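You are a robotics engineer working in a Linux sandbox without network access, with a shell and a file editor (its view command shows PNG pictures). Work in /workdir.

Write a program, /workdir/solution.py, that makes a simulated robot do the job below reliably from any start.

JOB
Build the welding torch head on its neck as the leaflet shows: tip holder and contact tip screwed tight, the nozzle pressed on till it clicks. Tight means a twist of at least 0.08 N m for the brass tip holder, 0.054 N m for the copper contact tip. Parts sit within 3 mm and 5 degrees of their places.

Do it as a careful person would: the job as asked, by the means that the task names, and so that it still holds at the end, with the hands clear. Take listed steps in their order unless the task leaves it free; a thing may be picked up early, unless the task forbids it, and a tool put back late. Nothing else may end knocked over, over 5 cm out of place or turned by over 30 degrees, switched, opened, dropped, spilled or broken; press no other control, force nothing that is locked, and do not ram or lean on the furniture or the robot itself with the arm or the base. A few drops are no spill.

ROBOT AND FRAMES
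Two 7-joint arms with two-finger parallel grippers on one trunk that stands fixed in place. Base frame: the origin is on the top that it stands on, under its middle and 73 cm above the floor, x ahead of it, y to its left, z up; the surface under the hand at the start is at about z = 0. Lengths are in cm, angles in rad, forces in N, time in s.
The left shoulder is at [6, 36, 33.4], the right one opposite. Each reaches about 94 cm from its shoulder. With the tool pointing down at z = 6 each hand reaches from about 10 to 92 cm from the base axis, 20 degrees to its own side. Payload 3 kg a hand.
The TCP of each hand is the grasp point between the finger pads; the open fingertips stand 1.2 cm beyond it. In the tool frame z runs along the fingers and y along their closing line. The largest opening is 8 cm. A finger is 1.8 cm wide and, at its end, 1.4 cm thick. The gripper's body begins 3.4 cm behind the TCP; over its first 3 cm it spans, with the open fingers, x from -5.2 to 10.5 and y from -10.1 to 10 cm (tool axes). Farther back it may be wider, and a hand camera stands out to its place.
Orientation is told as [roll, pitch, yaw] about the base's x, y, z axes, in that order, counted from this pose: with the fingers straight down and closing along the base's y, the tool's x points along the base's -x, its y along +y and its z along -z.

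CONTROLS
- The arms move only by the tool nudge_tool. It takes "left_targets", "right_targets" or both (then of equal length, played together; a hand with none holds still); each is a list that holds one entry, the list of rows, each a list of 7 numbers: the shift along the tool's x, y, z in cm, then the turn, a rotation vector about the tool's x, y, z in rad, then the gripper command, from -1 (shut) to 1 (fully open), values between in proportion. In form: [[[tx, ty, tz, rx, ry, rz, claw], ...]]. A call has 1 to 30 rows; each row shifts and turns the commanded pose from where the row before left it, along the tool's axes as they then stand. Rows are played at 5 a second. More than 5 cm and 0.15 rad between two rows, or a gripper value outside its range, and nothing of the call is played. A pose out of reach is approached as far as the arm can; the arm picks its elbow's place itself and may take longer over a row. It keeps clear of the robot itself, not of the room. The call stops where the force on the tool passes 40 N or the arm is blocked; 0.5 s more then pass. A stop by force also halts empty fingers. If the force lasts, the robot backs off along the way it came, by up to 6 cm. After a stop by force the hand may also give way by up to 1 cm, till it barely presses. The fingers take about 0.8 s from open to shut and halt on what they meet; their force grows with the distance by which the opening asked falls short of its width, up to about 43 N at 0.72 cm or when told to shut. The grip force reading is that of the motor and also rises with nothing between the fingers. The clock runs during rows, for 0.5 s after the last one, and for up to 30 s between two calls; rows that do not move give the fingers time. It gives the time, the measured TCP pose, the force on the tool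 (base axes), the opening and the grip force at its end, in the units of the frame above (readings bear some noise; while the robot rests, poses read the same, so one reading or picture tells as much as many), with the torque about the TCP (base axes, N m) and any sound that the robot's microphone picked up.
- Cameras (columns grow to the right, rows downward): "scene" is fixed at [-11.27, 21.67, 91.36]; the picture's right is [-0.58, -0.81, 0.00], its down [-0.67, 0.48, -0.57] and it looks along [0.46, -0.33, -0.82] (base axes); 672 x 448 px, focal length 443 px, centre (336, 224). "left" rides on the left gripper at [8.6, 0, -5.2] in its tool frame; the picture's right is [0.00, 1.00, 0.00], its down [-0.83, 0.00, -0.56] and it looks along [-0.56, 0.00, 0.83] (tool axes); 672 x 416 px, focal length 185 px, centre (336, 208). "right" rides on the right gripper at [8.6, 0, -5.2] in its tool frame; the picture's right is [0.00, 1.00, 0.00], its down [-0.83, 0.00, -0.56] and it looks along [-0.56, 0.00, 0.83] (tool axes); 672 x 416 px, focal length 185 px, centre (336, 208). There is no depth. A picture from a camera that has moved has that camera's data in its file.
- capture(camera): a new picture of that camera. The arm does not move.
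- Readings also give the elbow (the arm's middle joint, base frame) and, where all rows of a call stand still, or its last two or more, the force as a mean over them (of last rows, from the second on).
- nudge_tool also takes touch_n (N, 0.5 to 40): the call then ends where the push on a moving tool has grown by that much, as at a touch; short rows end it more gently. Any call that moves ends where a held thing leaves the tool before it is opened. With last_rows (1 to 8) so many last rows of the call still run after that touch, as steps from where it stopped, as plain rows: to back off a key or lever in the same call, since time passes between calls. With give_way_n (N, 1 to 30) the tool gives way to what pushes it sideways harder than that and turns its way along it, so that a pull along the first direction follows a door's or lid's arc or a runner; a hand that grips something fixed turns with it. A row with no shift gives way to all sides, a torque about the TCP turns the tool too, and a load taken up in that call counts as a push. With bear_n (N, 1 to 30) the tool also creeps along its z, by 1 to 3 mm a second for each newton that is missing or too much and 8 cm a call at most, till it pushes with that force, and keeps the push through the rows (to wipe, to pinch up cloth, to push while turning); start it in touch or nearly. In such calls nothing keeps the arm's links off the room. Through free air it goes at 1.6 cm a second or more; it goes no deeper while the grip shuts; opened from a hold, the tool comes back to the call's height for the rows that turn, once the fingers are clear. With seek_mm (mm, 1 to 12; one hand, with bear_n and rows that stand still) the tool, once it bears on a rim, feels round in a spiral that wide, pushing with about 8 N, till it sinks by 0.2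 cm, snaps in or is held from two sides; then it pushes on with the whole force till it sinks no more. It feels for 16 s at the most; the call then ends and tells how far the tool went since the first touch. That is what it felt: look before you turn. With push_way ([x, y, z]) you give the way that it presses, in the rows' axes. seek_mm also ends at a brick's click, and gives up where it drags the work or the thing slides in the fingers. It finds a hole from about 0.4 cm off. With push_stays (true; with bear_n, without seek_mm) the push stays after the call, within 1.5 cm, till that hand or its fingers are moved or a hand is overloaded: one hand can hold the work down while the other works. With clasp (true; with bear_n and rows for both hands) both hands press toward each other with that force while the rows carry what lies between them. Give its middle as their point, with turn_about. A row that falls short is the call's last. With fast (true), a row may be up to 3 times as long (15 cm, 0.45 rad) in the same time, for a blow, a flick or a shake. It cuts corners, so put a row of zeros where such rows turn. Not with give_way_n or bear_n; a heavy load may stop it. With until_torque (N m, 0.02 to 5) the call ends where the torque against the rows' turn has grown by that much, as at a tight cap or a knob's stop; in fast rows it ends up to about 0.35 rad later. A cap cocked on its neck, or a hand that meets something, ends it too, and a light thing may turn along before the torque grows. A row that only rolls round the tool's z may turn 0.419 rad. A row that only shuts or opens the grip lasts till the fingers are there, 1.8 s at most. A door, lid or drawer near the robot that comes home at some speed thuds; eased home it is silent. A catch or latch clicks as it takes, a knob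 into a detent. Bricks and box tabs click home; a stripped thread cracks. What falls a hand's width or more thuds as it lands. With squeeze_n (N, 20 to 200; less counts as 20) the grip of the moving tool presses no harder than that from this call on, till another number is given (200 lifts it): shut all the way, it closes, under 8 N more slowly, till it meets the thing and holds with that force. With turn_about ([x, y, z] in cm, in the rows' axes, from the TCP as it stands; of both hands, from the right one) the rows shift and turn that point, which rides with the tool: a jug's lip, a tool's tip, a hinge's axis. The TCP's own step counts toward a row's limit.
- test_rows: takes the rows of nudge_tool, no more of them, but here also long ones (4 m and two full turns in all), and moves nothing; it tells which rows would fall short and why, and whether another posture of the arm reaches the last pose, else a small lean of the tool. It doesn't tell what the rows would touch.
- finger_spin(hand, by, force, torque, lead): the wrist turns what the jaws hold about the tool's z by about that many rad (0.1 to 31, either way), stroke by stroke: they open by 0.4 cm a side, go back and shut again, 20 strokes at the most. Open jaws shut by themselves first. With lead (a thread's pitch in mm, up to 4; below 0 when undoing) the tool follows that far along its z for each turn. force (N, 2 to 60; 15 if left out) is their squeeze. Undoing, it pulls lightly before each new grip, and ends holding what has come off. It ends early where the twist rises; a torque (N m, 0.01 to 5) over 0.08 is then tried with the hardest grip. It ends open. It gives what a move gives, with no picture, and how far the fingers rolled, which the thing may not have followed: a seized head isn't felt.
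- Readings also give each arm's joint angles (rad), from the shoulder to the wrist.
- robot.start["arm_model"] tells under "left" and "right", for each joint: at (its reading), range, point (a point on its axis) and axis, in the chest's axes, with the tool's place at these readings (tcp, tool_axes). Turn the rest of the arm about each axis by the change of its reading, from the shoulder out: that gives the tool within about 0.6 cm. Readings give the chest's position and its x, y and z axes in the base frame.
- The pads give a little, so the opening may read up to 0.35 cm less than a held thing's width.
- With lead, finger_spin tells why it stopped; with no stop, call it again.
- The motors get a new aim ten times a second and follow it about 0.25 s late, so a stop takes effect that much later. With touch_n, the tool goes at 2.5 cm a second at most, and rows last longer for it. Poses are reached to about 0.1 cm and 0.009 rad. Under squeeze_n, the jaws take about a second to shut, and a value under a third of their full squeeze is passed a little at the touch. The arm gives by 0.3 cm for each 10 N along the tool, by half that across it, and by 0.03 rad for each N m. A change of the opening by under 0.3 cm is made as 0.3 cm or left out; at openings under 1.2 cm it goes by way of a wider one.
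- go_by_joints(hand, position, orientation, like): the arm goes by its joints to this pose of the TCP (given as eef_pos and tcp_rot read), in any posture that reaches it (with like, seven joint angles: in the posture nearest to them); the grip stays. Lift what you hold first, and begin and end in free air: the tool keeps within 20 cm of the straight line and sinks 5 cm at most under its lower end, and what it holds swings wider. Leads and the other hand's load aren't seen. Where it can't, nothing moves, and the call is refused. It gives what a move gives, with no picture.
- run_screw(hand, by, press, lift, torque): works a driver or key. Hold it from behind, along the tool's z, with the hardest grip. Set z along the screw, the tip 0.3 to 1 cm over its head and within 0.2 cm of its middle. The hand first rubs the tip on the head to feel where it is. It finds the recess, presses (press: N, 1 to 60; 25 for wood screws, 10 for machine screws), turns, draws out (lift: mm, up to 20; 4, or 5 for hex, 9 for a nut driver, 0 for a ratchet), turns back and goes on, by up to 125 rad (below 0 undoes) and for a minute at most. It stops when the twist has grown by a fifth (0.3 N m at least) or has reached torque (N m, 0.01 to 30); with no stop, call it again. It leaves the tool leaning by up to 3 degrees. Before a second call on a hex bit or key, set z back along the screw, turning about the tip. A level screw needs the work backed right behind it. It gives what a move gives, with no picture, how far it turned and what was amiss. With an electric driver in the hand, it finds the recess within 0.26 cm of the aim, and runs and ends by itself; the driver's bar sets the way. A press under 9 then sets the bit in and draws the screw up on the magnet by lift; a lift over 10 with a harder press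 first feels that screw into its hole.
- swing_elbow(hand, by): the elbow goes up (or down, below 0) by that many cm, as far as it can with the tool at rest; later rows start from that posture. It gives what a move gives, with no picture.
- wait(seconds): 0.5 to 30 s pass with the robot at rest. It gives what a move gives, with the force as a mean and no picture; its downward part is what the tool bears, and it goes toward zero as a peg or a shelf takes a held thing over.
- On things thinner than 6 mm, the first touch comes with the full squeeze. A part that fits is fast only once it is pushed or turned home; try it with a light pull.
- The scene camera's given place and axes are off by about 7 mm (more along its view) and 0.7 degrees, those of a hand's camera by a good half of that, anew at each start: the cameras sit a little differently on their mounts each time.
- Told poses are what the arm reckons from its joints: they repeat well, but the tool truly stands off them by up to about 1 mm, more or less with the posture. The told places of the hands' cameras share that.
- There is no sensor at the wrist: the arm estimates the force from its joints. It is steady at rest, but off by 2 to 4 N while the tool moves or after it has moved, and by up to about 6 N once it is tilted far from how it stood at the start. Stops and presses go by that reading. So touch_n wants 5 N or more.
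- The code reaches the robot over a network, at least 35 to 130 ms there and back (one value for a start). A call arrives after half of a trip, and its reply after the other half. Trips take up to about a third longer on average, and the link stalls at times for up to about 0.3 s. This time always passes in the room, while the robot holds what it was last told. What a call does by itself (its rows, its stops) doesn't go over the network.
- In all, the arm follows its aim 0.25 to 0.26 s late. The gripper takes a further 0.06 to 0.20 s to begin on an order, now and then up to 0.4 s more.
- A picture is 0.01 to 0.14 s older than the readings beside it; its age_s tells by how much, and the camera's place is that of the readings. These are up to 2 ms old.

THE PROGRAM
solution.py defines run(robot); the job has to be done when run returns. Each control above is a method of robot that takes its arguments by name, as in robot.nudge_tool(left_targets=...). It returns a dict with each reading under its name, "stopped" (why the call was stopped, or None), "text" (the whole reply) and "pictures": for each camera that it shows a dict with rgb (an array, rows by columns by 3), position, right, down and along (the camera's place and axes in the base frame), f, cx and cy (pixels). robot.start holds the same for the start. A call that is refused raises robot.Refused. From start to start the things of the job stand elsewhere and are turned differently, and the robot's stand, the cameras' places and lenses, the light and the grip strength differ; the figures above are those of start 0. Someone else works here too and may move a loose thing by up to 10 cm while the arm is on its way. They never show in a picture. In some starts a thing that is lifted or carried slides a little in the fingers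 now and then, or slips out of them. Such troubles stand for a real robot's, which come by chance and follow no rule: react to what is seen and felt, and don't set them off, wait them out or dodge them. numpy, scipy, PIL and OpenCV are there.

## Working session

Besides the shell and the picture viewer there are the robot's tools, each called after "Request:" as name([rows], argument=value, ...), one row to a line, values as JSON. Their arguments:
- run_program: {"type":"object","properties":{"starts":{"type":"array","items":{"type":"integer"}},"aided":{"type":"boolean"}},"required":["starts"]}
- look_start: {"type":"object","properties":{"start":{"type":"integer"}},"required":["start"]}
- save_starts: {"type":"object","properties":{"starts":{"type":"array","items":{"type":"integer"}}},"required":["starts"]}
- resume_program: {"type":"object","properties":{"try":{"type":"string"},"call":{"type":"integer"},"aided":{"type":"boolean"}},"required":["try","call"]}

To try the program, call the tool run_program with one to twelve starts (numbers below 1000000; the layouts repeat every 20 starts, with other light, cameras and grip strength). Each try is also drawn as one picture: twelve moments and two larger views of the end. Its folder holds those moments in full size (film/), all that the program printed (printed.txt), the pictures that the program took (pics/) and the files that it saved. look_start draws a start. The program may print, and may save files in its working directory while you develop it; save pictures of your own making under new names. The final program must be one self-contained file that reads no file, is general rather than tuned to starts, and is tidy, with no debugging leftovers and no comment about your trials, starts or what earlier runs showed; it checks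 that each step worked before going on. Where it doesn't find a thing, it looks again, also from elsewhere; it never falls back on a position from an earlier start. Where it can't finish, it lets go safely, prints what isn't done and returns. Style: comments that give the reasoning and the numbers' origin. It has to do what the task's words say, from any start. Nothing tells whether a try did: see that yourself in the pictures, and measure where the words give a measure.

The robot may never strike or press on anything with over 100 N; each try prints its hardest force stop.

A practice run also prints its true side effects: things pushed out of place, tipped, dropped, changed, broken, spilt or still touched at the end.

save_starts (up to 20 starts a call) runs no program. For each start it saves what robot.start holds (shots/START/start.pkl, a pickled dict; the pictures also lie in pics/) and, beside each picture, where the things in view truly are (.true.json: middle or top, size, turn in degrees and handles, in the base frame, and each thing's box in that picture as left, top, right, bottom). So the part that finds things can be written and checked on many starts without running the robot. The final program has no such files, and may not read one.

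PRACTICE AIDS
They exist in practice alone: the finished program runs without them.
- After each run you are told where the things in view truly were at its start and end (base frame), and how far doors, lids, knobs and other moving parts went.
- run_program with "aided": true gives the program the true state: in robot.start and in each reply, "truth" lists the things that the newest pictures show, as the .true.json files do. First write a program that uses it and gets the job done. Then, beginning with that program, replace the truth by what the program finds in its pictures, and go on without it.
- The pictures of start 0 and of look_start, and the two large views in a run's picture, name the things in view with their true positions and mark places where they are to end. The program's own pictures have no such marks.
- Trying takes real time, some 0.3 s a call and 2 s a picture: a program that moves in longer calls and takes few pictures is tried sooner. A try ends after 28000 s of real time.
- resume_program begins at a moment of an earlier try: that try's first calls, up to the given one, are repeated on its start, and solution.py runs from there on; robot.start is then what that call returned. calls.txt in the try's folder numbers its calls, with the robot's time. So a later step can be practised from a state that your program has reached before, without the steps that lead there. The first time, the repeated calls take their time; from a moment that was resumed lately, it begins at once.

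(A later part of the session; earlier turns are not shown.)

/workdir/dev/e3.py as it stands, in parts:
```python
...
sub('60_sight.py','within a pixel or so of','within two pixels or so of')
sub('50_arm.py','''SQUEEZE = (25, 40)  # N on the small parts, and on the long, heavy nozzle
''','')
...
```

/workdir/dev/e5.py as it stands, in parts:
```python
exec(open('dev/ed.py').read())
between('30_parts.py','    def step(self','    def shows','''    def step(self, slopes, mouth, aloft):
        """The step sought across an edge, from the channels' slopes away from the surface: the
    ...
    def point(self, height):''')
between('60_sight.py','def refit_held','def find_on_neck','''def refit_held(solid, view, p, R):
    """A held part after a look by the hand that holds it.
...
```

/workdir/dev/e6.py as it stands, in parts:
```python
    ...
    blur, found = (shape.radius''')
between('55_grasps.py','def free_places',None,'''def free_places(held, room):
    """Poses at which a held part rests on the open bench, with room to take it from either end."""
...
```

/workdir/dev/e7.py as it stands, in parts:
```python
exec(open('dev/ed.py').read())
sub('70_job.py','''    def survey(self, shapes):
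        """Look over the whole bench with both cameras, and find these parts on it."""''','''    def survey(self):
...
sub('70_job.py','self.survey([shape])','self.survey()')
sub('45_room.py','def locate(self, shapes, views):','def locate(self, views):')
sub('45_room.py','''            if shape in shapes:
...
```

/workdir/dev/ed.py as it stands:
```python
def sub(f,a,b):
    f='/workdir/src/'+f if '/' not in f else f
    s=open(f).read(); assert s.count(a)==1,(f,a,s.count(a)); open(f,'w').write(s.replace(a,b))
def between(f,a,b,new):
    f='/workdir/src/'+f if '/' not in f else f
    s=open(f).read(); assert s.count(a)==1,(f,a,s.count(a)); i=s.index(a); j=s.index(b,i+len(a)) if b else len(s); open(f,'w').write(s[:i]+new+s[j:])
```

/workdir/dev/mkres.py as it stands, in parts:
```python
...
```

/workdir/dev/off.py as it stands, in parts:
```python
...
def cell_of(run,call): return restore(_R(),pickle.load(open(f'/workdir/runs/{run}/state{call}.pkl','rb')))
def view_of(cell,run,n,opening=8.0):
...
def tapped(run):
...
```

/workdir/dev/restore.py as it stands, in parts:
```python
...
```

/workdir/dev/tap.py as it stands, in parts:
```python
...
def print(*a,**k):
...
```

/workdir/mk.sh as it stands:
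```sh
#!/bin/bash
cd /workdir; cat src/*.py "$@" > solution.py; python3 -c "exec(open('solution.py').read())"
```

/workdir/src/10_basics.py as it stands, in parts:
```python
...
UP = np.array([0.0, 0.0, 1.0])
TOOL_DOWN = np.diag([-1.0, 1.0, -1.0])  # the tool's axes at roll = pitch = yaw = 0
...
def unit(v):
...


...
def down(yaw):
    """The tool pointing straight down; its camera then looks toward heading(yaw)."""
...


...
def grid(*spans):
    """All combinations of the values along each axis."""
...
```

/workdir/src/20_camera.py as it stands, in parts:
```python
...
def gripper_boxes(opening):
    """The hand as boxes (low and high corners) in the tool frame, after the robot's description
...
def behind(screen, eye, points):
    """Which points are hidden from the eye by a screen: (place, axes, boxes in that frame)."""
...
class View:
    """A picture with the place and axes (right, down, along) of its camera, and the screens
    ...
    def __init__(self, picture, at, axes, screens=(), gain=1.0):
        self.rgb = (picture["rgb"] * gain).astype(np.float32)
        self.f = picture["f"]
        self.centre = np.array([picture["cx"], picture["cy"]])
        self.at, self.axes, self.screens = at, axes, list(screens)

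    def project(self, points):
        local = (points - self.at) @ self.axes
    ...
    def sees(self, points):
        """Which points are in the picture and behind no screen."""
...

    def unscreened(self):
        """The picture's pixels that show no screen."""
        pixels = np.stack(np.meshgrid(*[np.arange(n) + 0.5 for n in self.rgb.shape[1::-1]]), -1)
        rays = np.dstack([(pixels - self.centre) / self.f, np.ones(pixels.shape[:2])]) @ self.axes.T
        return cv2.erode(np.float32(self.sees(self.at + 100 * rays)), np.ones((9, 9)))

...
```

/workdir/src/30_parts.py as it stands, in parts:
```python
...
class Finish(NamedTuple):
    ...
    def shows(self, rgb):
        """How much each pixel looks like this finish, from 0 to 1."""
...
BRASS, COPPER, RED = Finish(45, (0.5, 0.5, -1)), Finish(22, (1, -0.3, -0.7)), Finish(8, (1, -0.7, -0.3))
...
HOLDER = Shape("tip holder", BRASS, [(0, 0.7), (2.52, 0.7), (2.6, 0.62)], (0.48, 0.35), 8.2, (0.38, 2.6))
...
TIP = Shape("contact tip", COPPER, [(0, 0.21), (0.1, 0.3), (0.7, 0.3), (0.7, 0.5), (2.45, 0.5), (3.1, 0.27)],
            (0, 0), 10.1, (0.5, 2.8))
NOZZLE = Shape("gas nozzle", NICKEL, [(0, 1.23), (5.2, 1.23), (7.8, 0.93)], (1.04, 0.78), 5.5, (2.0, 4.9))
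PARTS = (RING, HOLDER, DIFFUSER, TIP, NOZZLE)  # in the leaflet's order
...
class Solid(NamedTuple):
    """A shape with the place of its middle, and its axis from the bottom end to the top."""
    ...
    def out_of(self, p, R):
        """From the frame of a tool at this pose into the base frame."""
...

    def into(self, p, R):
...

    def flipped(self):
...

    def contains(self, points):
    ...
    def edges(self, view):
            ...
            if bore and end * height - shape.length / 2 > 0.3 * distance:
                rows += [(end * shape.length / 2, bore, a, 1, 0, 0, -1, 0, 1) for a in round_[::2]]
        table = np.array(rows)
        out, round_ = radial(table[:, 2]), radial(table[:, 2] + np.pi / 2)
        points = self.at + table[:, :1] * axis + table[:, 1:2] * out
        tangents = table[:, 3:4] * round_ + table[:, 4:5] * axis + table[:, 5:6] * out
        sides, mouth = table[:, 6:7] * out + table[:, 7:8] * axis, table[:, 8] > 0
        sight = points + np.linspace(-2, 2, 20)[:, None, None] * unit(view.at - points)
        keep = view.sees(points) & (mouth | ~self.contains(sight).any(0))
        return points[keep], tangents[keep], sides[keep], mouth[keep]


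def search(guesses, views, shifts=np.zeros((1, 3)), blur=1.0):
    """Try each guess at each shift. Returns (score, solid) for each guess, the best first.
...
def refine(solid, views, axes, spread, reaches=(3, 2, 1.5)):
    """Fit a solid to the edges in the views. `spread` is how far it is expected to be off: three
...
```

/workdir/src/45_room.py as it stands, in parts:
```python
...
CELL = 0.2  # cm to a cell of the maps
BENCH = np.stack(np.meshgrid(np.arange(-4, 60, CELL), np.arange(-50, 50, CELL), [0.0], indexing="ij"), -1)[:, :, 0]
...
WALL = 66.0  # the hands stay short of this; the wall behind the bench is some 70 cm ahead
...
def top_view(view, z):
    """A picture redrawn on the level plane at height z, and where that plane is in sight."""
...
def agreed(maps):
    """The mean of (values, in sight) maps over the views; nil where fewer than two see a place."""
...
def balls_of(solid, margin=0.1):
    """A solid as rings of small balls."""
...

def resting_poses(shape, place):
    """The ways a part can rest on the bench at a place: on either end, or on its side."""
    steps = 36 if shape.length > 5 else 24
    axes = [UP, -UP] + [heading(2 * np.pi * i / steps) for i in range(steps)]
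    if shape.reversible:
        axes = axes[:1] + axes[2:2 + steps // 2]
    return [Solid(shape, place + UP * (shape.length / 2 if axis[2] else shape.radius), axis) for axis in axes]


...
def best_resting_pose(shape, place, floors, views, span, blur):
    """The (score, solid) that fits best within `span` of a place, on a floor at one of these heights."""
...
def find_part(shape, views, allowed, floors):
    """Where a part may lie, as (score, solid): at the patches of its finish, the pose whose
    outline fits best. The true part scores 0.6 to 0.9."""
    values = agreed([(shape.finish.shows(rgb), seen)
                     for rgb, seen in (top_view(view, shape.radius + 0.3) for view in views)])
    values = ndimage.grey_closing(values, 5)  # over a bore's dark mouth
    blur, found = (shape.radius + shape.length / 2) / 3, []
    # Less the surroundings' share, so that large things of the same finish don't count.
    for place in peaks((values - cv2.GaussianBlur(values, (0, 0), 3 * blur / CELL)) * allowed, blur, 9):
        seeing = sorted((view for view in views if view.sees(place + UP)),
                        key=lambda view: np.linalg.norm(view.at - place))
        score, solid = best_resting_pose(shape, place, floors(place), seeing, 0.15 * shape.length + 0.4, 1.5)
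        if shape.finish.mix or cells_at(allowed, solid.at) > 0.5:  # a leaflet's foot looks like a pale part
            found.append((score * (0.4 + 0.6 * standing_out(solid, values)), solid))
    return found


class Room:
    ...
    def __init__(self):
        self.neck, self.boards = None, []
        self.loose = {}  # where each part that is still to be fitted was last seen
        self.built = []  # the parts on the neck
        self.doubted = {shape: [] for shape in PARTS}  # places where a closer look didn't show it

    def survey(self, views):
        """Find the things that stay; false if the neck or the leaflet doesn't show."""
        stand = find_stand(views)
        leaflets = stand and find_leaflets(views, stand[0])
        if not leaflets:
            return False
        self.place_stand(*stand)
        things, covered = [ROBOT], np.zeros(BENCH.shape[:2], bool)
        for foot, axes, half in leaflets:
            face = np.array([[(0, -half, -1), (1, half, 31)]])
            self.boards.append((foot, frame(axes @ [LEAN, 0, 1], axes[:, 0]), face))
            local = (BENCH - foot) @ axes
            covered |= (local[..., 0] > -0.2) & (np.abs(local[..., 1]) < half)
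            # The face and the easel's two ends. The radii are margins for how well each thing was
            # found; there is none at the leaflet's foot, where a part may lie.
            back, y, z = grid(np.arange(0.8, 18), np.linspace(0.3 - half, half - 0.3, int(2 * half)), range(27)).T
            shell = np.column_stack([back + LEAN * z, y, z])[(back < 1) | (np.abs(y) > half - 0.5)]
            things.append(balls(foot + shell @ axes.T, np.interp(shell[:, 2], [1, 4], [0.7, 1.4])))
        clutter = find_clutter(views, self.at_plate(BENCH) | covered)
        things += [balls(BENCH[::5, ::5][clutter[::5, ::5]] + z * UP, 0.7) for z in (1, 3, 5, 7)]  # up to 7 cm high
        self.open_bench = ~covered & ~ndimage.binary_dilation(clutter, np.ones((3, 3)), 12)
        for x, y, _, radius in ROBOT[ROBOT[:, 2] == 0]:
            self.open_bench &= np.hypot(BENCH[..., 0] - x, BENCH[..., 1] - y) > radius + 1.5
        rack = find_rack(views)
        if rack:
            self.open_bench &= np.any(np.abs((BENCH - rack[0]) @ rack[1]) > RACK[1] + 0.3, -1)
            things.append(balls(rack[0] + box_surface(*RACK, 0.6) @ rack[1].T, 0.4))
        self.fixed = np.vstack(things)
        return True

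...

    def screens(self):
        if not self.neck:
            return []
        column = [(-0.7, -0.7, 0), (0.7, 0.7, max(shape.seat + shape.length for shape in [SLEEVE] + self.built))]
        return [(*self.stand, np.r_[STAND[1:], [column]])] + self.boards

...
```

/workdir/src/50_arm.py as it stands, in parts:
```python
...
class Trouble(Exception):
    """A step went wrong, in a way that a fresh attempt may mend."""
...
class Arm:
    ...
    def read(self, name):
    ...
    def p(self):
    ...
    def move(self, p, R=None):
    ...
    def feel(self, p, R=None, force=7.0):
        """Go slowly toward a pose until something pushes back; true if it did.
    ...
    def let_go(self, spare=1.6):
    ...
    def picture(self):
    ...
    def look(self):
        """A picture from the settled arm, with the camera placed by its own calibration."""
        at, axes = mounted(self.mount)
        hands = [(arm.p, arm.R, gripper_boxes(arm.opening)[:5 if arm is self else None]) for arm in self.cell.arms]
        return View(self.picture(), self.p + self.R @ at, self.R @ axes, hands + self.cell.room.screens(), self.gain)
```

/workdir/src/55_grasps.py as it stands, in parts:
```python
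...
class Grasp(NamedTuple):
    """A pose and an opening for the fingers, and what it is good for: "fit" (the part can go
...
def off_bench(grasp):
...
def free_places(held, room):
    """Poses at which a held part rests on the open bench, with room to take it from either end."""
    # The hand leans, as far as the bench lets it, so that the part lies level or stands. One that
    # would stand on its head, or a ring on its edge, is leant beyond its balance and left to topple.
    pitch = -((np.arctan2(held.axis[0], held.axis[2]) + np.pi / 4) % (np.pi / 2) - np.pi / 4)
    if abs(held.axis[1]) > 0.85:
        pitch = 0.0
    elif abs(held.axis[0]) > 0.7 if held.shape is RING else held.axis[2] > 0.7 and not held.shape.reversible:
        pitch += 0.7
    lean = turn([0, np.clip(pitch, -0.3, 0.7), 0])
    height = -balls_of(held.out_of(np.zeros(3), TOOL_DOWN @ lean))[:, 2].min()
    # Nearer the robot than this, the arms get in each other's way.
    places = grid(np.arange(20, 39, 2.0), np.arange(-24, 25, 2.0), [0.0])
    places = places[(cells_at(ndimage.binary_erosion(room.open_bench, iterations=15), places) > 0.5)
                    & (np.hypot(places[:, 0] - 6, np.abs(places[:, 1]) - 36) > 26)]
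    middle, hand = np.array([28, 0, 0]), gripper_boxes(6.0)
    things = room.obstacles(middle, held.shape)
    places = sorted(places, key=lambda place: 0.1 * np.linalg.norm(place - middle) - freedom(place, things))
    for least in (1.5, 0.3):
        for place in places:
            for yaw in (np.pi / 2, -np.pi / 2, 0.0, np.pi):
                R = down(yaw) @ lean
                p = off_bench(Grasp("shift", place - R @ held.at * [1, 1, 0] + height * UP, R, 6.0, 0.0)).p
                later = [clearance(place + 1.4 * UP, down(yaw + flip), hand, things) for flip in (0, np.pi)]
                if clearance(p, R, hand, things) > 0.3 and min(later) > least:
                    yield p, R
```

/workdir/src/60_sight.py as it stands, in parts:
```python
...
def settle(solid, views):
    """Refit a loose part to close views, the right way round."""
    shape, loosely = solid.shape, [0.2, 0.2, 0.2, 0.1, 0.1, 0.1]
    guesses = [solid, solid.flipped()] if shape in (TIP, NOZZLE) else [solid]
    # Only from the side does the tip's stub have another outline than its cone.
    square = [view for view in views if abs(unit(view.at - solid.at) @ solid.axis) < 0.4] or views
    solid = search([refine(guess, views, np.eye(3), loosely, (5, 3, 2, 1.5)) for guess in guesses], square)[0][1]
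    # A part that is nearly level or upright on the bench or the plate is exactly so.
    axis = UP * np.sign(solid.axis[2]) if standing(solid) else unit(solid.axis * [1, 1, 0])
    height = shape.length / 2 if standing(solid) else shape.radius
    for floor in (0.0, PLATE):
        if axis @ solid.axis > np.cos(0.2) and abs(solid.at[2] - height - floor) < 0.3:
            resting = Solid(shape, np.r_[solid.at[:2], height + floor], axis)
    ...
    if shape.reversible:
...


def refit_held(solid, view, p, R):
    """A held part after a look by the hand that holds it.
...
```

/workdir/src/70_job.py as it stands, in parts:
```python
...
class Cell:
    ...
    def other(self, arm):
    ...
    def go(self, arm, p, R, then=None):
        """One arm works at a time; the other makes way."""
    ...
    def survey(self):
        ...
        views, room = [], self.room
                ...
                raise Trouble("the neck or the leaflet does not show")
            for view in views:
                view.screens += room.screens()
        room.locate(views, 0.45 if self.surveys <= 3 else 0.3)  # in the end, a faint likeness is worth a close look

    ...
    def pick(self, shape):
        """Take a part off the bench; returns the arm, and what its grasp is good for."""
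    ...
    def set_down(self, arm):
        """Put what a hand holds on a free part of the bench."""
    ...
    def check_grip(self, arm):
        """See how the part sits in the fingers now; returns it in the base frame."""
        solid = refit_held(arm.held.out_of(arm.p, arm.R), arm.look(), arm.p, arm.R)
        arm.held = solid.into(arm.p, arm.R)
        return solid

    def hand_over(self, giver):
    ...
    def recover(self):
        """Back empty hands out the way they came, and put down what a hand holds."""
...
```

View /tmp/a.png

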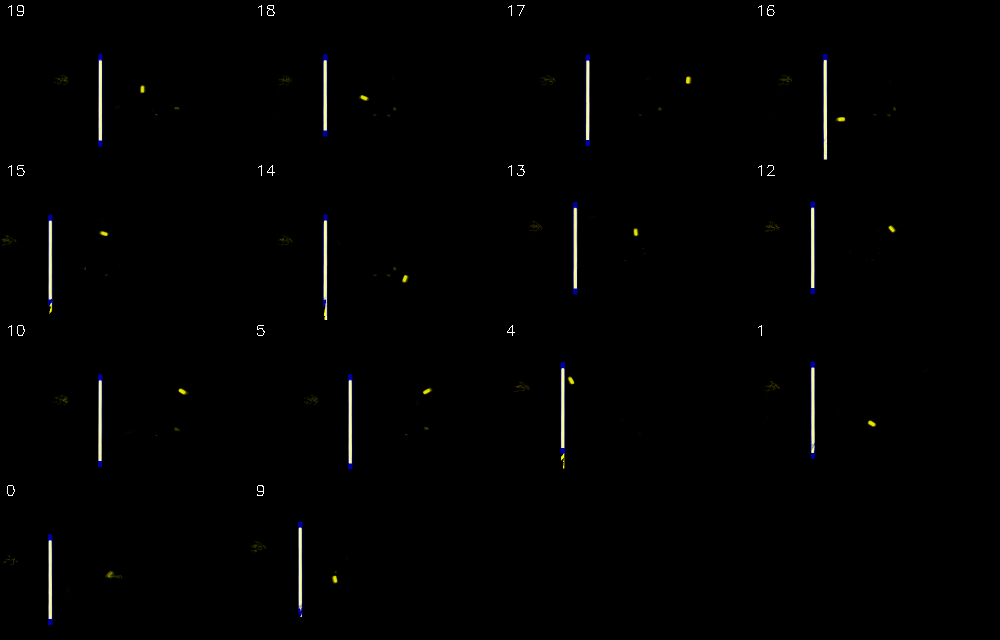

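```bash
cd /workdir; python3 - <<'E'
exec(open('/workdir/dev/ed.py').read())
sub('20_camera.py','''        self.at, self.axes, self.screens = at, axes, list(screens)
''','''        self.at, self.axes, self.screens = at, axes, list(screens)
        self.tape = np.empty((0, 2, 3))  # flat boxes round the bench's yellow tape
''')
sub('20_camera.py','''    def unscreened(self):''','''    def against_tape(self, points):
        """Which points have the tape behind them. It is so like brass that nothing can be told there."""
        return behind((np.zeros(3), np.eye(3), self.tape), self.at, self.at + 100 * (points - self.at))

    def unscreened(self):''')
sub('30_parts.py','''        keep = view.sees(points) & (mouth | ~self.contains(sight).any(0))
''','''        unclear = self.contains(sight).any(0) | (shape.finish is BRASS and view.against_tape(points))
        keep = view.sees(points) & (mouth | ~unclear)
''')
sub('45_room.py','''def resting_poses(shape, place):''','''def find_tape(views):
    """Flat boxes round the tape that parts the benches: it runs ahead, for more than 8 cm."""
    yellow = agreed([(BRASS.shows(rgb), seen) for rgb, seen in (top_view(view, 0.0) for view in views)])
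    strips, _ = ndimage.label(ndimage.binary_opening(yellow > 0.3, np.ones((int(8 / CELL), 1))))
    # With a margin for blur; the far end is hidden by the leaflets.
    return np.reshape([(BENCH[cells][0, 0] - [1, 0.3, 0.1], [WALL, BENCH[cells][0, -1, 1] + 0.3, 0])
                       for cells in ndimage.find_objects(strips)], (-1, 2, 3))


def resting_poses(shape, place):''')
sub('45_room.py','''    values = agreed([(shape.finish.shows(rgb), seen)
                     for rgb, seen in (top_view(view, shape.radius + 0.3) for view in views)])
    values = ndimage.grey_closing(values, 5)  # over a bore's dark mouth
''','''    z, maps = shape.radius + 0.3, []
    for view in views:
        rgb, seen = top_view(view, z)
        maps.append((shape.finish.shows(rgb), seen & ~view.against_tape(BENCH + z * UP) if shape is HOLDER else seen))
    values = ndimage.grey_closing(agreed(maps), 5)  # over a bore's dark mouth
''')
sub('45_room.py','''        self.neck, self.boards = None, []
''','''        self.neck, self.boards, self.tape = None, [], np.empty((0, 2, 3))
''')
sub('45_room.py','''        self.fixed = np.vstack(things)
''','''        self.fixed, self.tape = np.vstack(things), find_tape(views)
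''')
sub('45_room.py','''    def screens(self):''','''    def inform(self, view):
        """Tell a view what stands in it, and return it."""
        view.screens, view.tape = view.screens + self.screens(), self.tape
        return view

    def screens(self):''')
sub('50_arm.py','''        return View(self.picture(), self.p + self.R @ at, self.R @ axes, hands + self.cell.room.screens(), self.gain)''',
'''        return self.cell.room.inform(View(self.picture(), self.p + self.R @ at, self.R @ axes, hands, self.gain))''')
sub('70_job.py','''            for view in views:
                view.screens += room.screens()
''','''            views = [room.inform(view) for view in views]
''')
sub('55_grasps.py','''    middle, hand = np.array([28, 0, 0]), gripper_boxes(6.0)
''','''    places = places[np.all(np.abs(places[:, 1:2] - room.tape[:, :, 1].mean(1)) > 3, 1)]
    middle, hand = np.array([28, 0, 0]), gripper_boxes(6.0)
''')
E
./mk.sh dev/tap.py; cat > /tmp/a.py <<'E'
exec(open('/workdir/dev/off.py').read())
import time
c=cell_of('068_start304',75); room=c.room
view,ns,rec,notes=tapped('068_start304'); room.tape=find_tape([view(n) for n in ns[:6]]); print(room.tape)
for ids in ((763,765,767,776,778,780),(732,734,736,745,747,749)):
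    vs=[view_of(c,'067_start304',n) for n in ids]
    for v in vs: v.tape=room.tape
    t=time.time()
    for s,so in find_part(HOLDER,vs,room.open_bench,room.floors): print('%.2f'%s,so.at,so.axis)
    print(time.time()-t)
E
python3 /tmp/a.py
```

```text
[[[ 14.2 -25.9  -0.1]
  [ 66.  -24.1   0. ]]]
0.68 [ 29.94 -22.99   0.7 ] [-0.94  0.33 -0.01]
0.8084962368011475
0.69 [ 29.88 -22.98   0.75] [-0.97  0.23 -0.02]
0.7101521492004395
```

```bash
cd /workdir; cat runs/067_start310/printed.txt | head -20; ls runs/067_start310/pics | grep png | awk -F_ '$1>560 && $1<720' | tr '\n' ' '; echo; awk '$1>=640 && $1<=700' runs/067_start310/calls.txt | awk '{printf "%s:%s ", $1, substr($4,1,4)}'; python3 - <<'E'
import glob,cv2,numpy as np,os,json
fs=[f for f in sorted(glob.glob('/workdir/runs/067_start310/pics/*_[lr]*.png')) if 630<=int(os.path.basename(f)[:3])<=702][-16:]
T=[]
for f in fs:
    im=cv2.resize(cv2.imread(f)[:,86:586],(330,275),interpolation=cv2.INTER_AREA); cv2.putText(im,os.path.basename(f)[:5],(3,15),0,0.5,(0,0,255),2); T.append(im)
while len(T)%4: T.append(T[0]*0)
cv2.imwrite('/tmp/a.png',np.vstack([np.hstack(T[i:i+4]) for i in range(0,len(T),4)]))
E
```

```text
Attempt 1: the tip holder slipped out of the fingers.
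Attempt 1: the gas nozzle slipped out of the fingers.
Attempt 2: the gas nozzle slipped out of the fingers.
Attempt 3: the gas nozzle slipped out of the fingers.
Attempt 4: the gas nozzle slipped out of the fingers.
Attempt 5: the gas nozzle does not show.
Attempt 6: the gas nozzle does not show.
Attempt 7: the gas nozzle does not show.
Attempt 8: the gas nozzle does not show.
Attempt 9: the gas nozzle does not show.
Attempt 10: the gas nozzle does not show.
Attempt 11: the gas nozzle does not show.
Attempt 12: the gas nozzle does not show.
Attempt 13: the gas nozzle does not show.
Attempt 14: the gas nozzle does not show.
Attempt 15: the gas nozzle does not show.
Not fitted: gas nozzle.
565_right.png 568_right.png 583_right.png 585_right.png 587_right.png 595_left.png 597_left.png 599_left.png 610_right.png 615_right.png 618_right.png 642_left.png 651_left.png 659_left.png 667_left.png 670_left.png 677_left.png 684_right.png 686_right.png 688_right.png 691_right.png 700_right.png 709_right.png 711_right.png 718_right.png 
640:nudg 641:nudg 642:go_b 643:go_b 644:test 645:nudg 646:capt 647:nudg 648:nudg 649:nudg 650:nudg 651:nudg 652:nudg 653:nudg 654:nudg 655:capt 656:nudg 657:capt 658:nudg 659:nudg 660:nudg 661:nudg 662:nudg 663:nudg 664:capt 665:nudg 666:nudg 667:nudg 668:nudg 669:nudg 670:nudg 671:nudg 672:nudg 673:capt 674:nudg 675:capt 676:nudg 677:nudg 678:nudg 679:nudg 680:nudg 681:nudg 682:nudg 683:nudg 684:nudg 685:nudg 686:capt 687:nudg 688:capt 689:nudg 690:nudg 691:nudg 692:nudg 693:nudg 694:nudg 695:capt 696:nudg 697:nudg 698:nudg 699:nudg 700:nudg 
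```

View /tmp/a.png

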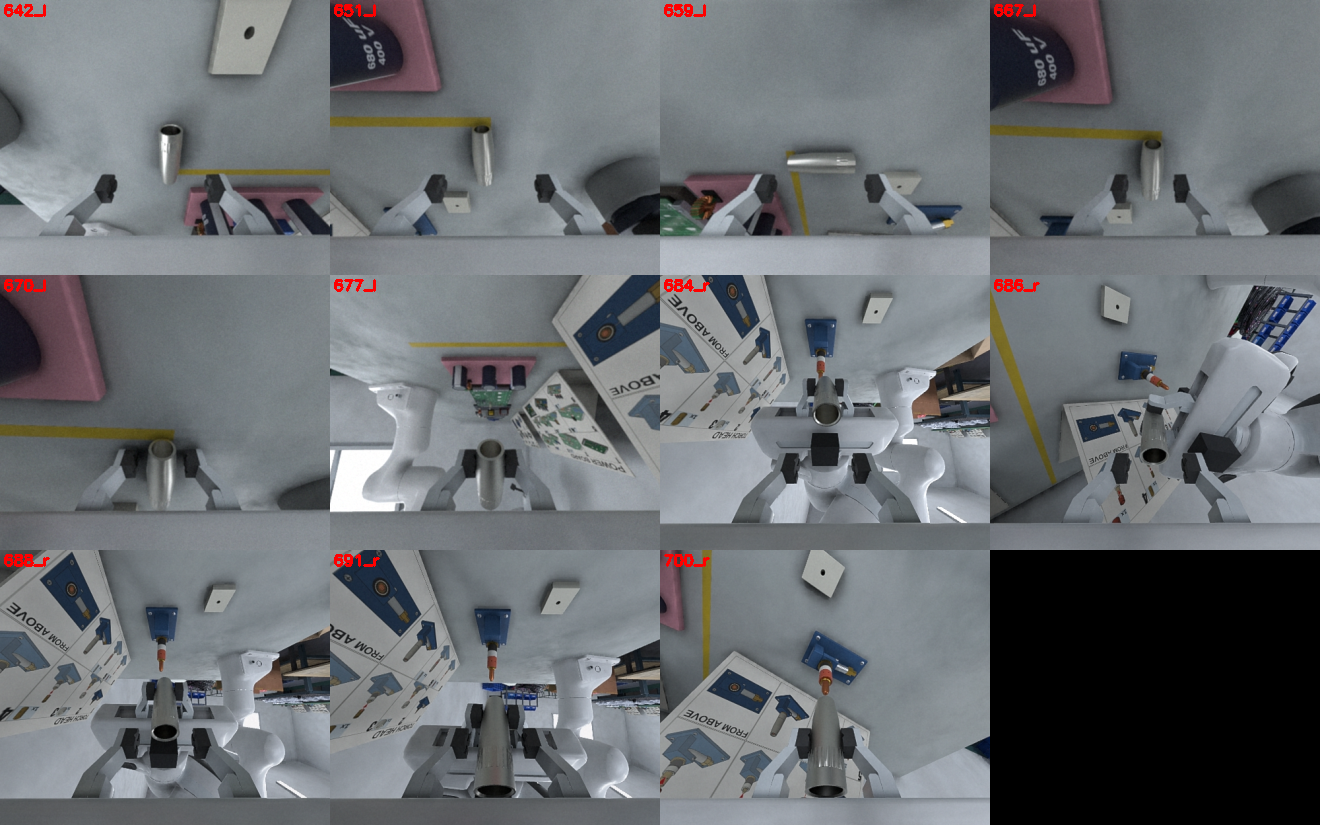

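```bash
cd /workdir; grep -n "= neck left\|= neck right" -B1 runs/068_start310/log.txt | cut -c1-60; N=$(grep -m1 -B3 ">> fit" runs/068_start310/log.txt | grep -o "^#[0-9]*" | tail -1 | tr -d '#'); echo $N; python3 dev/replay.py 068_start310 $N; cat > /tmp/a.py <<E
exec(open('/workdir/dev/off.py').read())
c=cell_of('068_start310',$N); room=c.room; room.built=list(PARTS[:4])
vs=[view_of(c,'067_start310',n,o) for n,o in ((642,8),(651,8),(659,8),(667,4.06),(670,4.06))]
v=vs[2]; d=v.axes@np.r_[(np.array([331,243])-v.centre)/v.f,1]; at=v.at+d*(1.2-v.at[2])/d[2]; print(at)
sc,so=best_resting_pose(NOZZLE,at*[1,1,0],[0.0],vs[:3],0.9,2.5); print(sc,so[1:])
for k in (3,4,5):
    G=[refine(g, vs[:k], np.eye(3), [0.2, 0.2, 0.2, 0.1, 0.1, 0.1], (5, 3, 2, 1.5)) for g in (so,so.flipped())]
    for g in G: print(k,g.at,g.axis,'all %.2f'%search([g],vs[:k])[0][0],['%.2f'%search([g],[v])[0][0] for v in vs[:k]])
    print(settle(so,vs[:k])[1:])
E
python3 /tmp/a.py
```

```text
66-#60 capture right ring [34.7, 23.9, 0.6]/0 diffuser [25.8
67:  = neck right [37.044, 11.976, 7.859]
--
82-#74 capture left ring [34.7, 23.9, 0.6]/0 diffuser [25.8,
83:  = neck left [37.047, 11.98, 7.863]
74
saved 74 call no. 74
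[20.73 -5.94  1.2 ]
0.735399940293976 (array([21.08, -6.  ,  1.32]), array([ 0.01, -1.  ,  0.01]))
3 [21.08 -6.    1.32] [ 0.01 -1.    0.01] all 0.74 ['0.73', '0.68', '0.61']
3 [21.09 -5.89  1.33] [-0.04  1.    0.08] all 0.65 ['0.62', '0.56', '0.62']
(array([21.1 , -5.86,  1.22]), array([-0.04,  1.  ,  0.  ]))
4 [21.08 -6.    1.32] [ 0.01 -1.    0.01] all 0.74 ['0.73', '0.68', '0.61', '0.67']
4 [21.08 -5.9   1.34] [-0.02  1.    0.08] all 0.64 ['0.63', '0.57', '0.62', '0.53']
(array([21.09, -5.86,  1.23]), array([-0.04,  1.  ,  0.  ]))
5 [21.08 -6.01  1.31] [ 0.01 -1.    0.  ] all 0.74 ['0.74', '0.68', '0.61', '0.67', '0.63']
5 [21.09 -5.89  1.33] [-0.03  1.    0.08] all 0.61 ['0.62', '0.57', '0.62', '0.54', '0.42']
(array([21.08, -5.86,  1.24]), array([-0.04,  1.  ,  0.  ]))
```

```bash
cd /workdir; nproc; cat > /tmp/a.py <<'E'
exec(open('/workdir/dev/off.py').read())
from multiprocessing import Pool
SH={s.name:s for s in PARTS}
def S(x): return Solid(SH[x[1]],x[2],x[3])
def job(run):
    cv2.setNumThreads(1)
    try: view,ns,rec,notes=tapped(run)
    except Exception as e: return []
    out=[]
    for i,(name,A,r) in enumerate(notes):
        if name=='settle' and r[1] in('contact tip','gas nozzle') and len(A[1])==3 and abs(r[3][2])<0.5:
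            so=S(r); vs=[view(v[1]) for v in A[1]]
            G=[refine(g, vs, np.eye(3), [0.2, 0.2, 0.2, 0.1, 0.1, 0.1], (5, 3, 2, 1.5)) for g in (so,so.flipped())]
            sq=[v for v in vs if abs(unit(v.at - so.at) @ so.axis) < 0.4] or vs
            m=lambda w:search([G[0]],w)[0][0]-search([G[1]],w)[0][0]
            out.append(('L',so.shape.name,run,vs[0].n,m(sq),m(vs),m(vs+sq)))
        if name=='refit_held' and r[1] in('contact tip','gas nozzle') and 0.5<r[3][2]<0.9:
            so=S(r); n0=A[1][1]; ids=[n for n in ns if n0<n<n0+25][:4]
            if len(ids)<4 or len({rec[n-1][1]['camera'] for n in ids})>1: continue
            vs=[view(n) for n in ids]; R=A[3]; steps=np.linspace(-0.4,0.4,9); res=[]
            own=view(n0); sh=grid(steps/4,steps/4,steps/4)
            res.append(search([so],[own],sh)[0][0]-search([so.flipped()],[own],sh)[0][0])
            for k in (2,3,4):
                sc=[]
                for g in (so,so.flipped()):
                    g=search([g],vs[:k],grid(steps,steps,steps))[0][1]; g=refine(g,vs[:k],R,[0.15, 0.15, 0.15, 1e-3, 0.03, 0.01]); sc.append(search([g],vs[:k])[0][0])
                res.append(sc[0]-sc[1])
            out.append(('H',so.shape.name,run,n0,*res))
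    return out
runs=[g.split('/')[-2] for g in sorted(glob.glob('/workdir/runs/06[0-8]*/notes.pkl'))]
with Pool(4) as p: R=sum(p.map(job,runs),[])
for kind in 'LH':
    for name in ('contact tip','gas nozzle'):
        M=np.array([r[4:] for r in R if r[:2]==(kind,name)]); print(kind,name,len(M)); 
        for col in M.T: print('   ',np.sort(col)[:6].round(3),'median %.3f'%np.median(col))
E
time python3 /tmp/a.py
```

```text
2
L contact tip 39
    [0.02 0.03 0.04 0.04 0.04 0.04] median 0.074
    [0.02 0.02 0.02 0.02 0.02 0.02] median 0.033
    [0.02 0.03 0.03 0.03 0.03 0.03] median 0.046
L gas nozzle 43
    [0.02 0.05 0.05 0.07 0.07 0.08] median 0.139
    [0.07 0.07 0.08 0.09 0.1  0.1 ] median 0.153
    [0.07 0.08 0.09 0.09 0.1  0.1 ] median 0.156
H contact tip 24
    [-0.    0.    0.    0.01  0.01  0.01] median 0.023
    [-0.05 -0.01 -0.01 -0.   -0.   -0.  ] median 0.005
    [-0.03 -0.01 -0.01 -0.01 -0.   -0.  ] median 0.004
    [-0.01 -0.01 -0.01 -0.   -0.    0.  ] median 0.005
H gas nozzle 23
    [0.13 0.15 0.16 0.17 0.18 0.18] median 0.202
    [0.08 0.1  0.13 0.15 0.15 0.15] median 0.166
    [0.09 0.12 0.15 0.15 0.15 0.15] median 0.170
    [0.1  0.13 0.15 0.16 0.16 0.16] median 0.181
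real	0m35.176s
user	1m5.896s
sys	0m2.996s
```

```bash
cd /workdir; grep -c ">> take_off" runs/0[3-6]*/log.txt | grep -v ":0"; grep -h "find_on_neck.*None" runs/0[4-6]*/log.txt | cut -c1-80 | head -20;  grep -h ">> take_off" runs/0[3-6]*/log.txt | head; ls runs/067_start310/pics | grep png | awk -F_ '$1>700 && $1<850' | tr '\n' ' '; cat > /tmp/a.py <<'E'
exec(open('/workdir/dev/off.py').read())
SH={s.name:s for s in PARTS}
def S(x): return Solid(SH[x[1]],x[2],x[3])
M={'contact tip':[],'gas nozzle':[],'tip holder':[]}
for g in sorted(glob.glob('/workdir/runs/06[0-8]*/notes.pkl')):
    run=g.split('/')[-2]
    try: view,ns,rec,notes=tapped(run)
    except Exception: continue
    for name,A,r in notes:
        if name=='refit_held' and r[1]=='gas nozzle':
            so=S(r); own=view(A[1][1]); st=np.linspace(-0.1,0.1,5); sh=grid(st,st,st)
            M[r[1]].append((round(so.axis[2],1),search([so],[own],sh)[0][0]-search([so.flipped()],[own],sh)[0][0],search([so],[own])[0][0]-search([so.flipped()],[own])[0][0]))
M=np.array(M['gas nozzle'])
for z in np.unique(M[:,0]): print(z,(M[:,0]==z).sum(),np.sort(M[M[:,0]==z,1])[:6],np.sort(M[M[:,0]==z,2])[:6])
c=cell_of('068_start310',74)
for n,loc in ((677,Solid(NOZZLE,np.array([-1.9,0,0.1]),np.array([-1.,0,0]))),(700,Solid(NOZZLE,np.array([0,0,1.0]),np.array([0,0,-1.])))):
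    v=view_of(c,'067_start310',n,2.3); so=refit_held(loc.out_of(v.p,v.R),v,v.p,v.R); print(n,so.into(v.p,v.R)[1:],[(round(s,2),x.axis@so.axis) for s,x in search([so,so.flipped()],[v],sh)])
E
python3 /tmp/a.py
```

```text
  = find_on_neck (ring@[37.   11.99  7.6 ]/[0. 0. 1.], (v104, v106)) -> None 0.1
  = find_on_neck (tip@[37.04 11.98 11.65]/[0. 0. 1.], (v434, v436)) -> None 0.3s
709_right.png 711_right.png 718_right.png 728_right.png 730_right.png 741_right.png 743_right.png 750_right.png 759_right.png 761_right.png 769_right.png 778_right.png 780_right.png 791_right.png 793_right.png 800_right.png 810_right.png 812_right.png 823_right.png 825_right.png 831_right.png 833_right.png 835_right.png 843_left.png 845_left.png 847_left.png 0.7 23 [0.13 0.15 0.16 0.17 0.17 0.18] [0.11 0.13 0.14 0.15 0.16 0.18]
1.0 23 [0.1  0.15 0.15 0.15 0.15 0.15] [0.17 0.18 0.19 0.2  0.2  0.2 ]
677 (array([-1.9,  0. ,  0.1]), array([-1., -0., -0.])) [(np.float64(0.74), np.float64(-0.9999999999999998)), (np.float64(0.48), np.float64(0.9999999999999998))]
700 (array([-0., -0.,  1.]), array([ 0.,  0., -1.])) [(np.float64(0.69), np.float64(-0.9999999999999999)), (np.float64(0.54), np.float64(0.9999999999999999))]
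```

```bash
cd /workdir; python3 - <<'E'
exec(open('/workdir/dev/ed.py').read())
sub('60_sight.py','''    square = [view for view in views if abs(unit(view.at - solid.at) @ solid.axis) < 0.4] or views
''','''    square = [view for view in views if shape is TIP and abs(unit(view.at - solid.at) @ solid.axis) < 0.4] or views
''')
sub('70_job.py','''        solid = refit_held(arm.held.out_of(arm.p, arm.R), arm.look(), arm.p, arm.R)
        arm.held = solid.into(arm.p, arm.R)
        return solid
''','''        view = arm.look()
        solid = refit_held(arm.held.out_of(arm.p, arm.R), view, arm.p, arm.R)
        arm.held = solid.into(arm.p, arm.R)
        # From this near, the nozzle scores over 0.1 higher the right way round than the other.
        if solid.shape is NOZZLE and search([solid.flipped()], [view])[0][0] > search([solid], [view])[0][0] + 0.05:
            arm.held = arm.held.flipped()
            raise Trouble(f"the {NOZZLE.name} is held the wrong way round")
        return solid
''')
E
cat > /tmp/s.py <<'E'
room=cell.room
room.tape=np.array([[[14.2,-25.9,-0.1],[66,-24.1,0]]])
def park_at(arm,place,yaw):
    R=down(yaw); h=arm.held
    height=-balls_of(h.out_of(np.zeros(3),TOOL_DOWN))[:,2].min()
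    p=off_bench(Grasp('s',np.r_[place,0]-R@h.at*[1,1,0]+height*UP,R,6.0,0)).p
    cell.go(arm,p+2.5*UP,R,then=(p,R)); arm.feel(p,R); arm.let_go(); arm.move(arm.p+5*UP)
def grab():
    for _ in range(3):
        arm,purpose=cell.pick(HOLDER)
        if arm.held: return arm
    raise Trouble('no grab')
cases=[((24,-25),0.0),((25,-24.5),0.1),((24,-25),-np.pi/2),((25,-25),0.6)]
for i in range(len(cases)+1):
    for k in range(5):
        try:
            arm=grab(); print('picked',i,'try',k,arm.hand,arm.held.at.round(2),arm.held.axis.round(2),'opening',arm.opening)
            v=arm.look(); s=cell.check_grip(arm); print('  in hand',s.at.round(2),[t['centre'] for t in robot.capture(camera=arm.hand)['truth'] if 'holder' in t['name']])
            if i<len(cases): park_at(arm,*cases[i])
            else: cell.set_down(arm)
            break
        except Trouble as t:
            print('trouble',i,t); cell.recover()
E
sed -i 's/^    for a,b in st\[.room.\].items(): setattr(c.room,a,un(b))/&/' dev/restore.py; python3 dev/mkres.py 068_start304 75 /tmp/s.py
```

```text
(no output)
```

Request:
resume_program(try="068_start304", call=75, aided=true)

```text
start 304: the program ran to its end; ended at 854 s after 432 calls; force stops 0; side effects: none; picture: runs/072_start304/film.png
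truly, at the start (base frame, cm): insulator ring middle [11.8, 14.5, 0.6], turned -139.0 degrees; gas diffuser middle [23.8, 23.0, 1.1], turned -76.0 degrees; brass tip holder middle [20.2, -21.3, 0.7], turned -152.0 degrees; copper contact tip middle [40.9, 5.7, 0.5], turned 39.0 degrees; gas nozzle middle [34.7, 15.1, 1.2], turned -48.0 degrees; torch head leaflet middle [56.0, 1.5, 13.3], turned -90.0 degrees; striped capacitor middle [37.0, -31.5, 3.5], turned -90.0 degrees; board relay middle [37.5, -37.9, 2.1], turned 0.0 degrees; striped capacitor middle [30.0, -31.5, 3.5], turned 0.0 degrees
truly, at the end (base frame, cm): brass tip holder middle [20.0, 6.0, 0.7], turned 90.0 degrees; copper contact tip middle [40.9, 5.7, 0.5], turned 39.0 degrees; gas nozzle middle [34.7, 15.1, 1.2], turned -48.0 degrees; contact tip rack middle [21.0, -9.5, 0.6], turned -90.0 degrees; power board leaflet middle [57.4, -55.0, 13.3], turned -90.0 degrees; torch head leaflet middle [56.0, 1.5, 13.3], turned -90.0 degrees; striped capacitor middle [23.0, -31.6, 3.5], turned 180.0 degrees; striped capacitor middle [30.0, -31.6, 3.5], turned 0.0 degrees; striped capacitor middle [37.0, -31.5, 3.5], turned -90.0 degrees; pink parts pad middle [30.0, -34.5, 0.6], turned -90.0 degrees; ring choke middle [23.0, -37.9, 2.6], turned 0.0 degrees
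picked 0 try 0 left [-0.34  0.    0.87] [0. 1. 0.] opening 2.58
  in hand [ 20.17 -21.27   4.13] [[20.2, -21.3, 4.2]]
picked 1 try 0 left [-0.51 -0.    0.83] [-0.87 -0.   -0.5 ] opening 1.3
  in hand [ 23.95 -25.06   4.17] [[24.0, -25.1, 4.2]]
trouble 2 the tip holder does not show
picked 2 try 1 left [-0.51  0.    0.87] [-0. -1. -0.] opening 2.55
  in hand [ 24.97 -24.72   4.11] [[25.0, -24.7, 4.2]]
picked 3 try 0 left [-0.47 -0.    0.81] [-0. -1. -0.] opening 2.58
  in hand [ 24.01 -24.95   4.17] [[24.0, -24.9, 4.2]]
trouble 3 the left hand did not get where it was sent
picked 3 try 1 left [-0.43 -0.    0.81] [-0.86 -0.   -0.5 ] opening 1.3
  in hand [ 28.9  -23.13   4.24] [[28.8, -23.0, 4.2]]
picked 4 try 0 left [-0.45  0.    0.82] [ 0. -1. -0.] opening 2.58
  in hand [ 25.   -24.71   4.14] [[25.0, -24.7, 4.2]]
```

```bash
cd /workdir; grep -n -B7 "!! trouble" runs/072_start304/log.txt | cut -c1-190; grep -c . runs/072_start304/log.txt; grep "= locate" runs/072_start304/log.txt | cut -c1-120
```

```text
173-#137 nudge r t 358.6 [23.01, 19.02, 32.02] [0.0, 0.592, 0.003] op 8.0 F [0.0, 0.7, -0.3] targets=1 
174-#138 capture right ring [11.8, 14.5, 0.6]/0 diffuser [23.8, 23.0, 1.1]/0 holder [25.0, -24.7, 0.7]/90 tip [40.9, 5.7, 0.5]/90 nozzle [34.7, 15.1, 1.2]/90
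175-#139 nudge r t 361.6 [39.98, 5.01, 32.02] [0.0, 0.592, 0.003] op 8.0 F [-0.4, 2.4, 1.3] targets=11 
176-#140 capture right ring [11.8, 14.5, 0.6]/0 diffuser [23.8, 23.0, 1.1]/0 holder [25.0, -24.7, 0.7]/90 tip [40.9, 5.7, 0.5]/90 nozzle [34.7, 15.1, 1.2]/90
177-#141 nudge r t 363.9 [36.98, -6.98, 32.02] [0.003, 0.002, 0.0] op 8.0 F [2.2, 0.4, -0.3] targets=8 
178-#142 capture right ring [11.8, 14.5, 0.6]/0 diffuser [23.8, 23.0, 1.1]/0 holder [25.0, -24.7, 0.7]/90 tip [40.9, 5.7, 0.5]/90 nozzle [34.7, 15.1, 1.2]/90
179-  = locate ring[11.8 14.5  0.5] holderNone diffuser[23.9 23.   1. ] tip[41.1  5.7  0.5] nozzle[34.9 15.1  1.2] 11s
180:!! trouble 2 the tip holder does not show
--
351-#277 capture left ring [11.8, 14.5, 0.6]/0 diffuser [23.8, 23.0, 1.1]/0 holder [24.0, -24.9, 4.2]/90 tip [40.9, 5.7, 0.5]/90 nozzle [34.7, 15.1, 1.2]/90
352-!!   in hand [ 24.01 -24.95   4.17] [[24.0, -24.9, 4.2]]
353-#278 test l eve every row is in reach
354-#279 nudge l t 608.7 [24.54, -25.29, 3.95] [-0.003, 0.001, 0.599] op 2.58 F [2.8, 0.7, 1.0] targets=20 
355-#280 nudge l t 610.8 [24.62, -25.34, 2.7] [-0.012, 0.003, 0.6] op 2.58 F [1.0, -0.3, -1.0] targets=11 touch_n=7.0 stopped in row 7 (left hand): the force on the tool changed by as much
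356-#281 nudge l t 611.8 [24.56, -25.32, 2.75] [-0.002, 0.0, 0.604] op 4.17 F [1.7, 1.0, 1.0] targets=1 
357-#282 nudge l t 612.8 [24.49, -25.34, 6.75] [0.003, 0.0, 0.602] op 4.17 F [1.1, 0.2, -0.2] targets=5 
358:!! trouble 3 the left hand did not get where it was sent
546
  = locate ring[11.8 14.5  0.5] holder[ 24.  -25.1   0.6] diffuser[23.9 23.   1.2] tip[41.   5.7  0.6] nozzle[34.9 15.1 
  = locate ring[11.8 14.5  0.5] holderNone diffuser[23.9 23.   1. ] tip[41.1  5.7  0.5] nozzle[34.9 15.1  1.2] 11s
  = locate ring[11.8 14.5  0.5] holder[ 25.2 -24.4   0.8] diffuser[23.8 23.1  1. ] tip[41.   5.7  0.5] nozzle[34.9 15.1 
  = locate ring[11.8 14.6  0.5] holder[ 24.1 -24.7   0.6] diffuser[23.8 23.   1.2] tip[41.   5.7  0.5] nozzle[34.8 15.1 
  = locate ring[11.9 14.5  0.5] holder[ 29.1 -23.2   0.6] diffuser[23.9 23.   1.1] tip[41.   5.8  0.6] nozzle[34.9 15.1 
  = locate ring[11.8 14.6  0.4] holder[ 25.1 -24.6   0.5] diffuser[23.9 23.   1. ] tip[41.1  5.8  0.5] nozzle[34.9 15.1 
```

```bash
cd /workdir; ./mk.sh dev/tap.py; awk 'length>120' src/*.py | head
```

```text
(no output)
```

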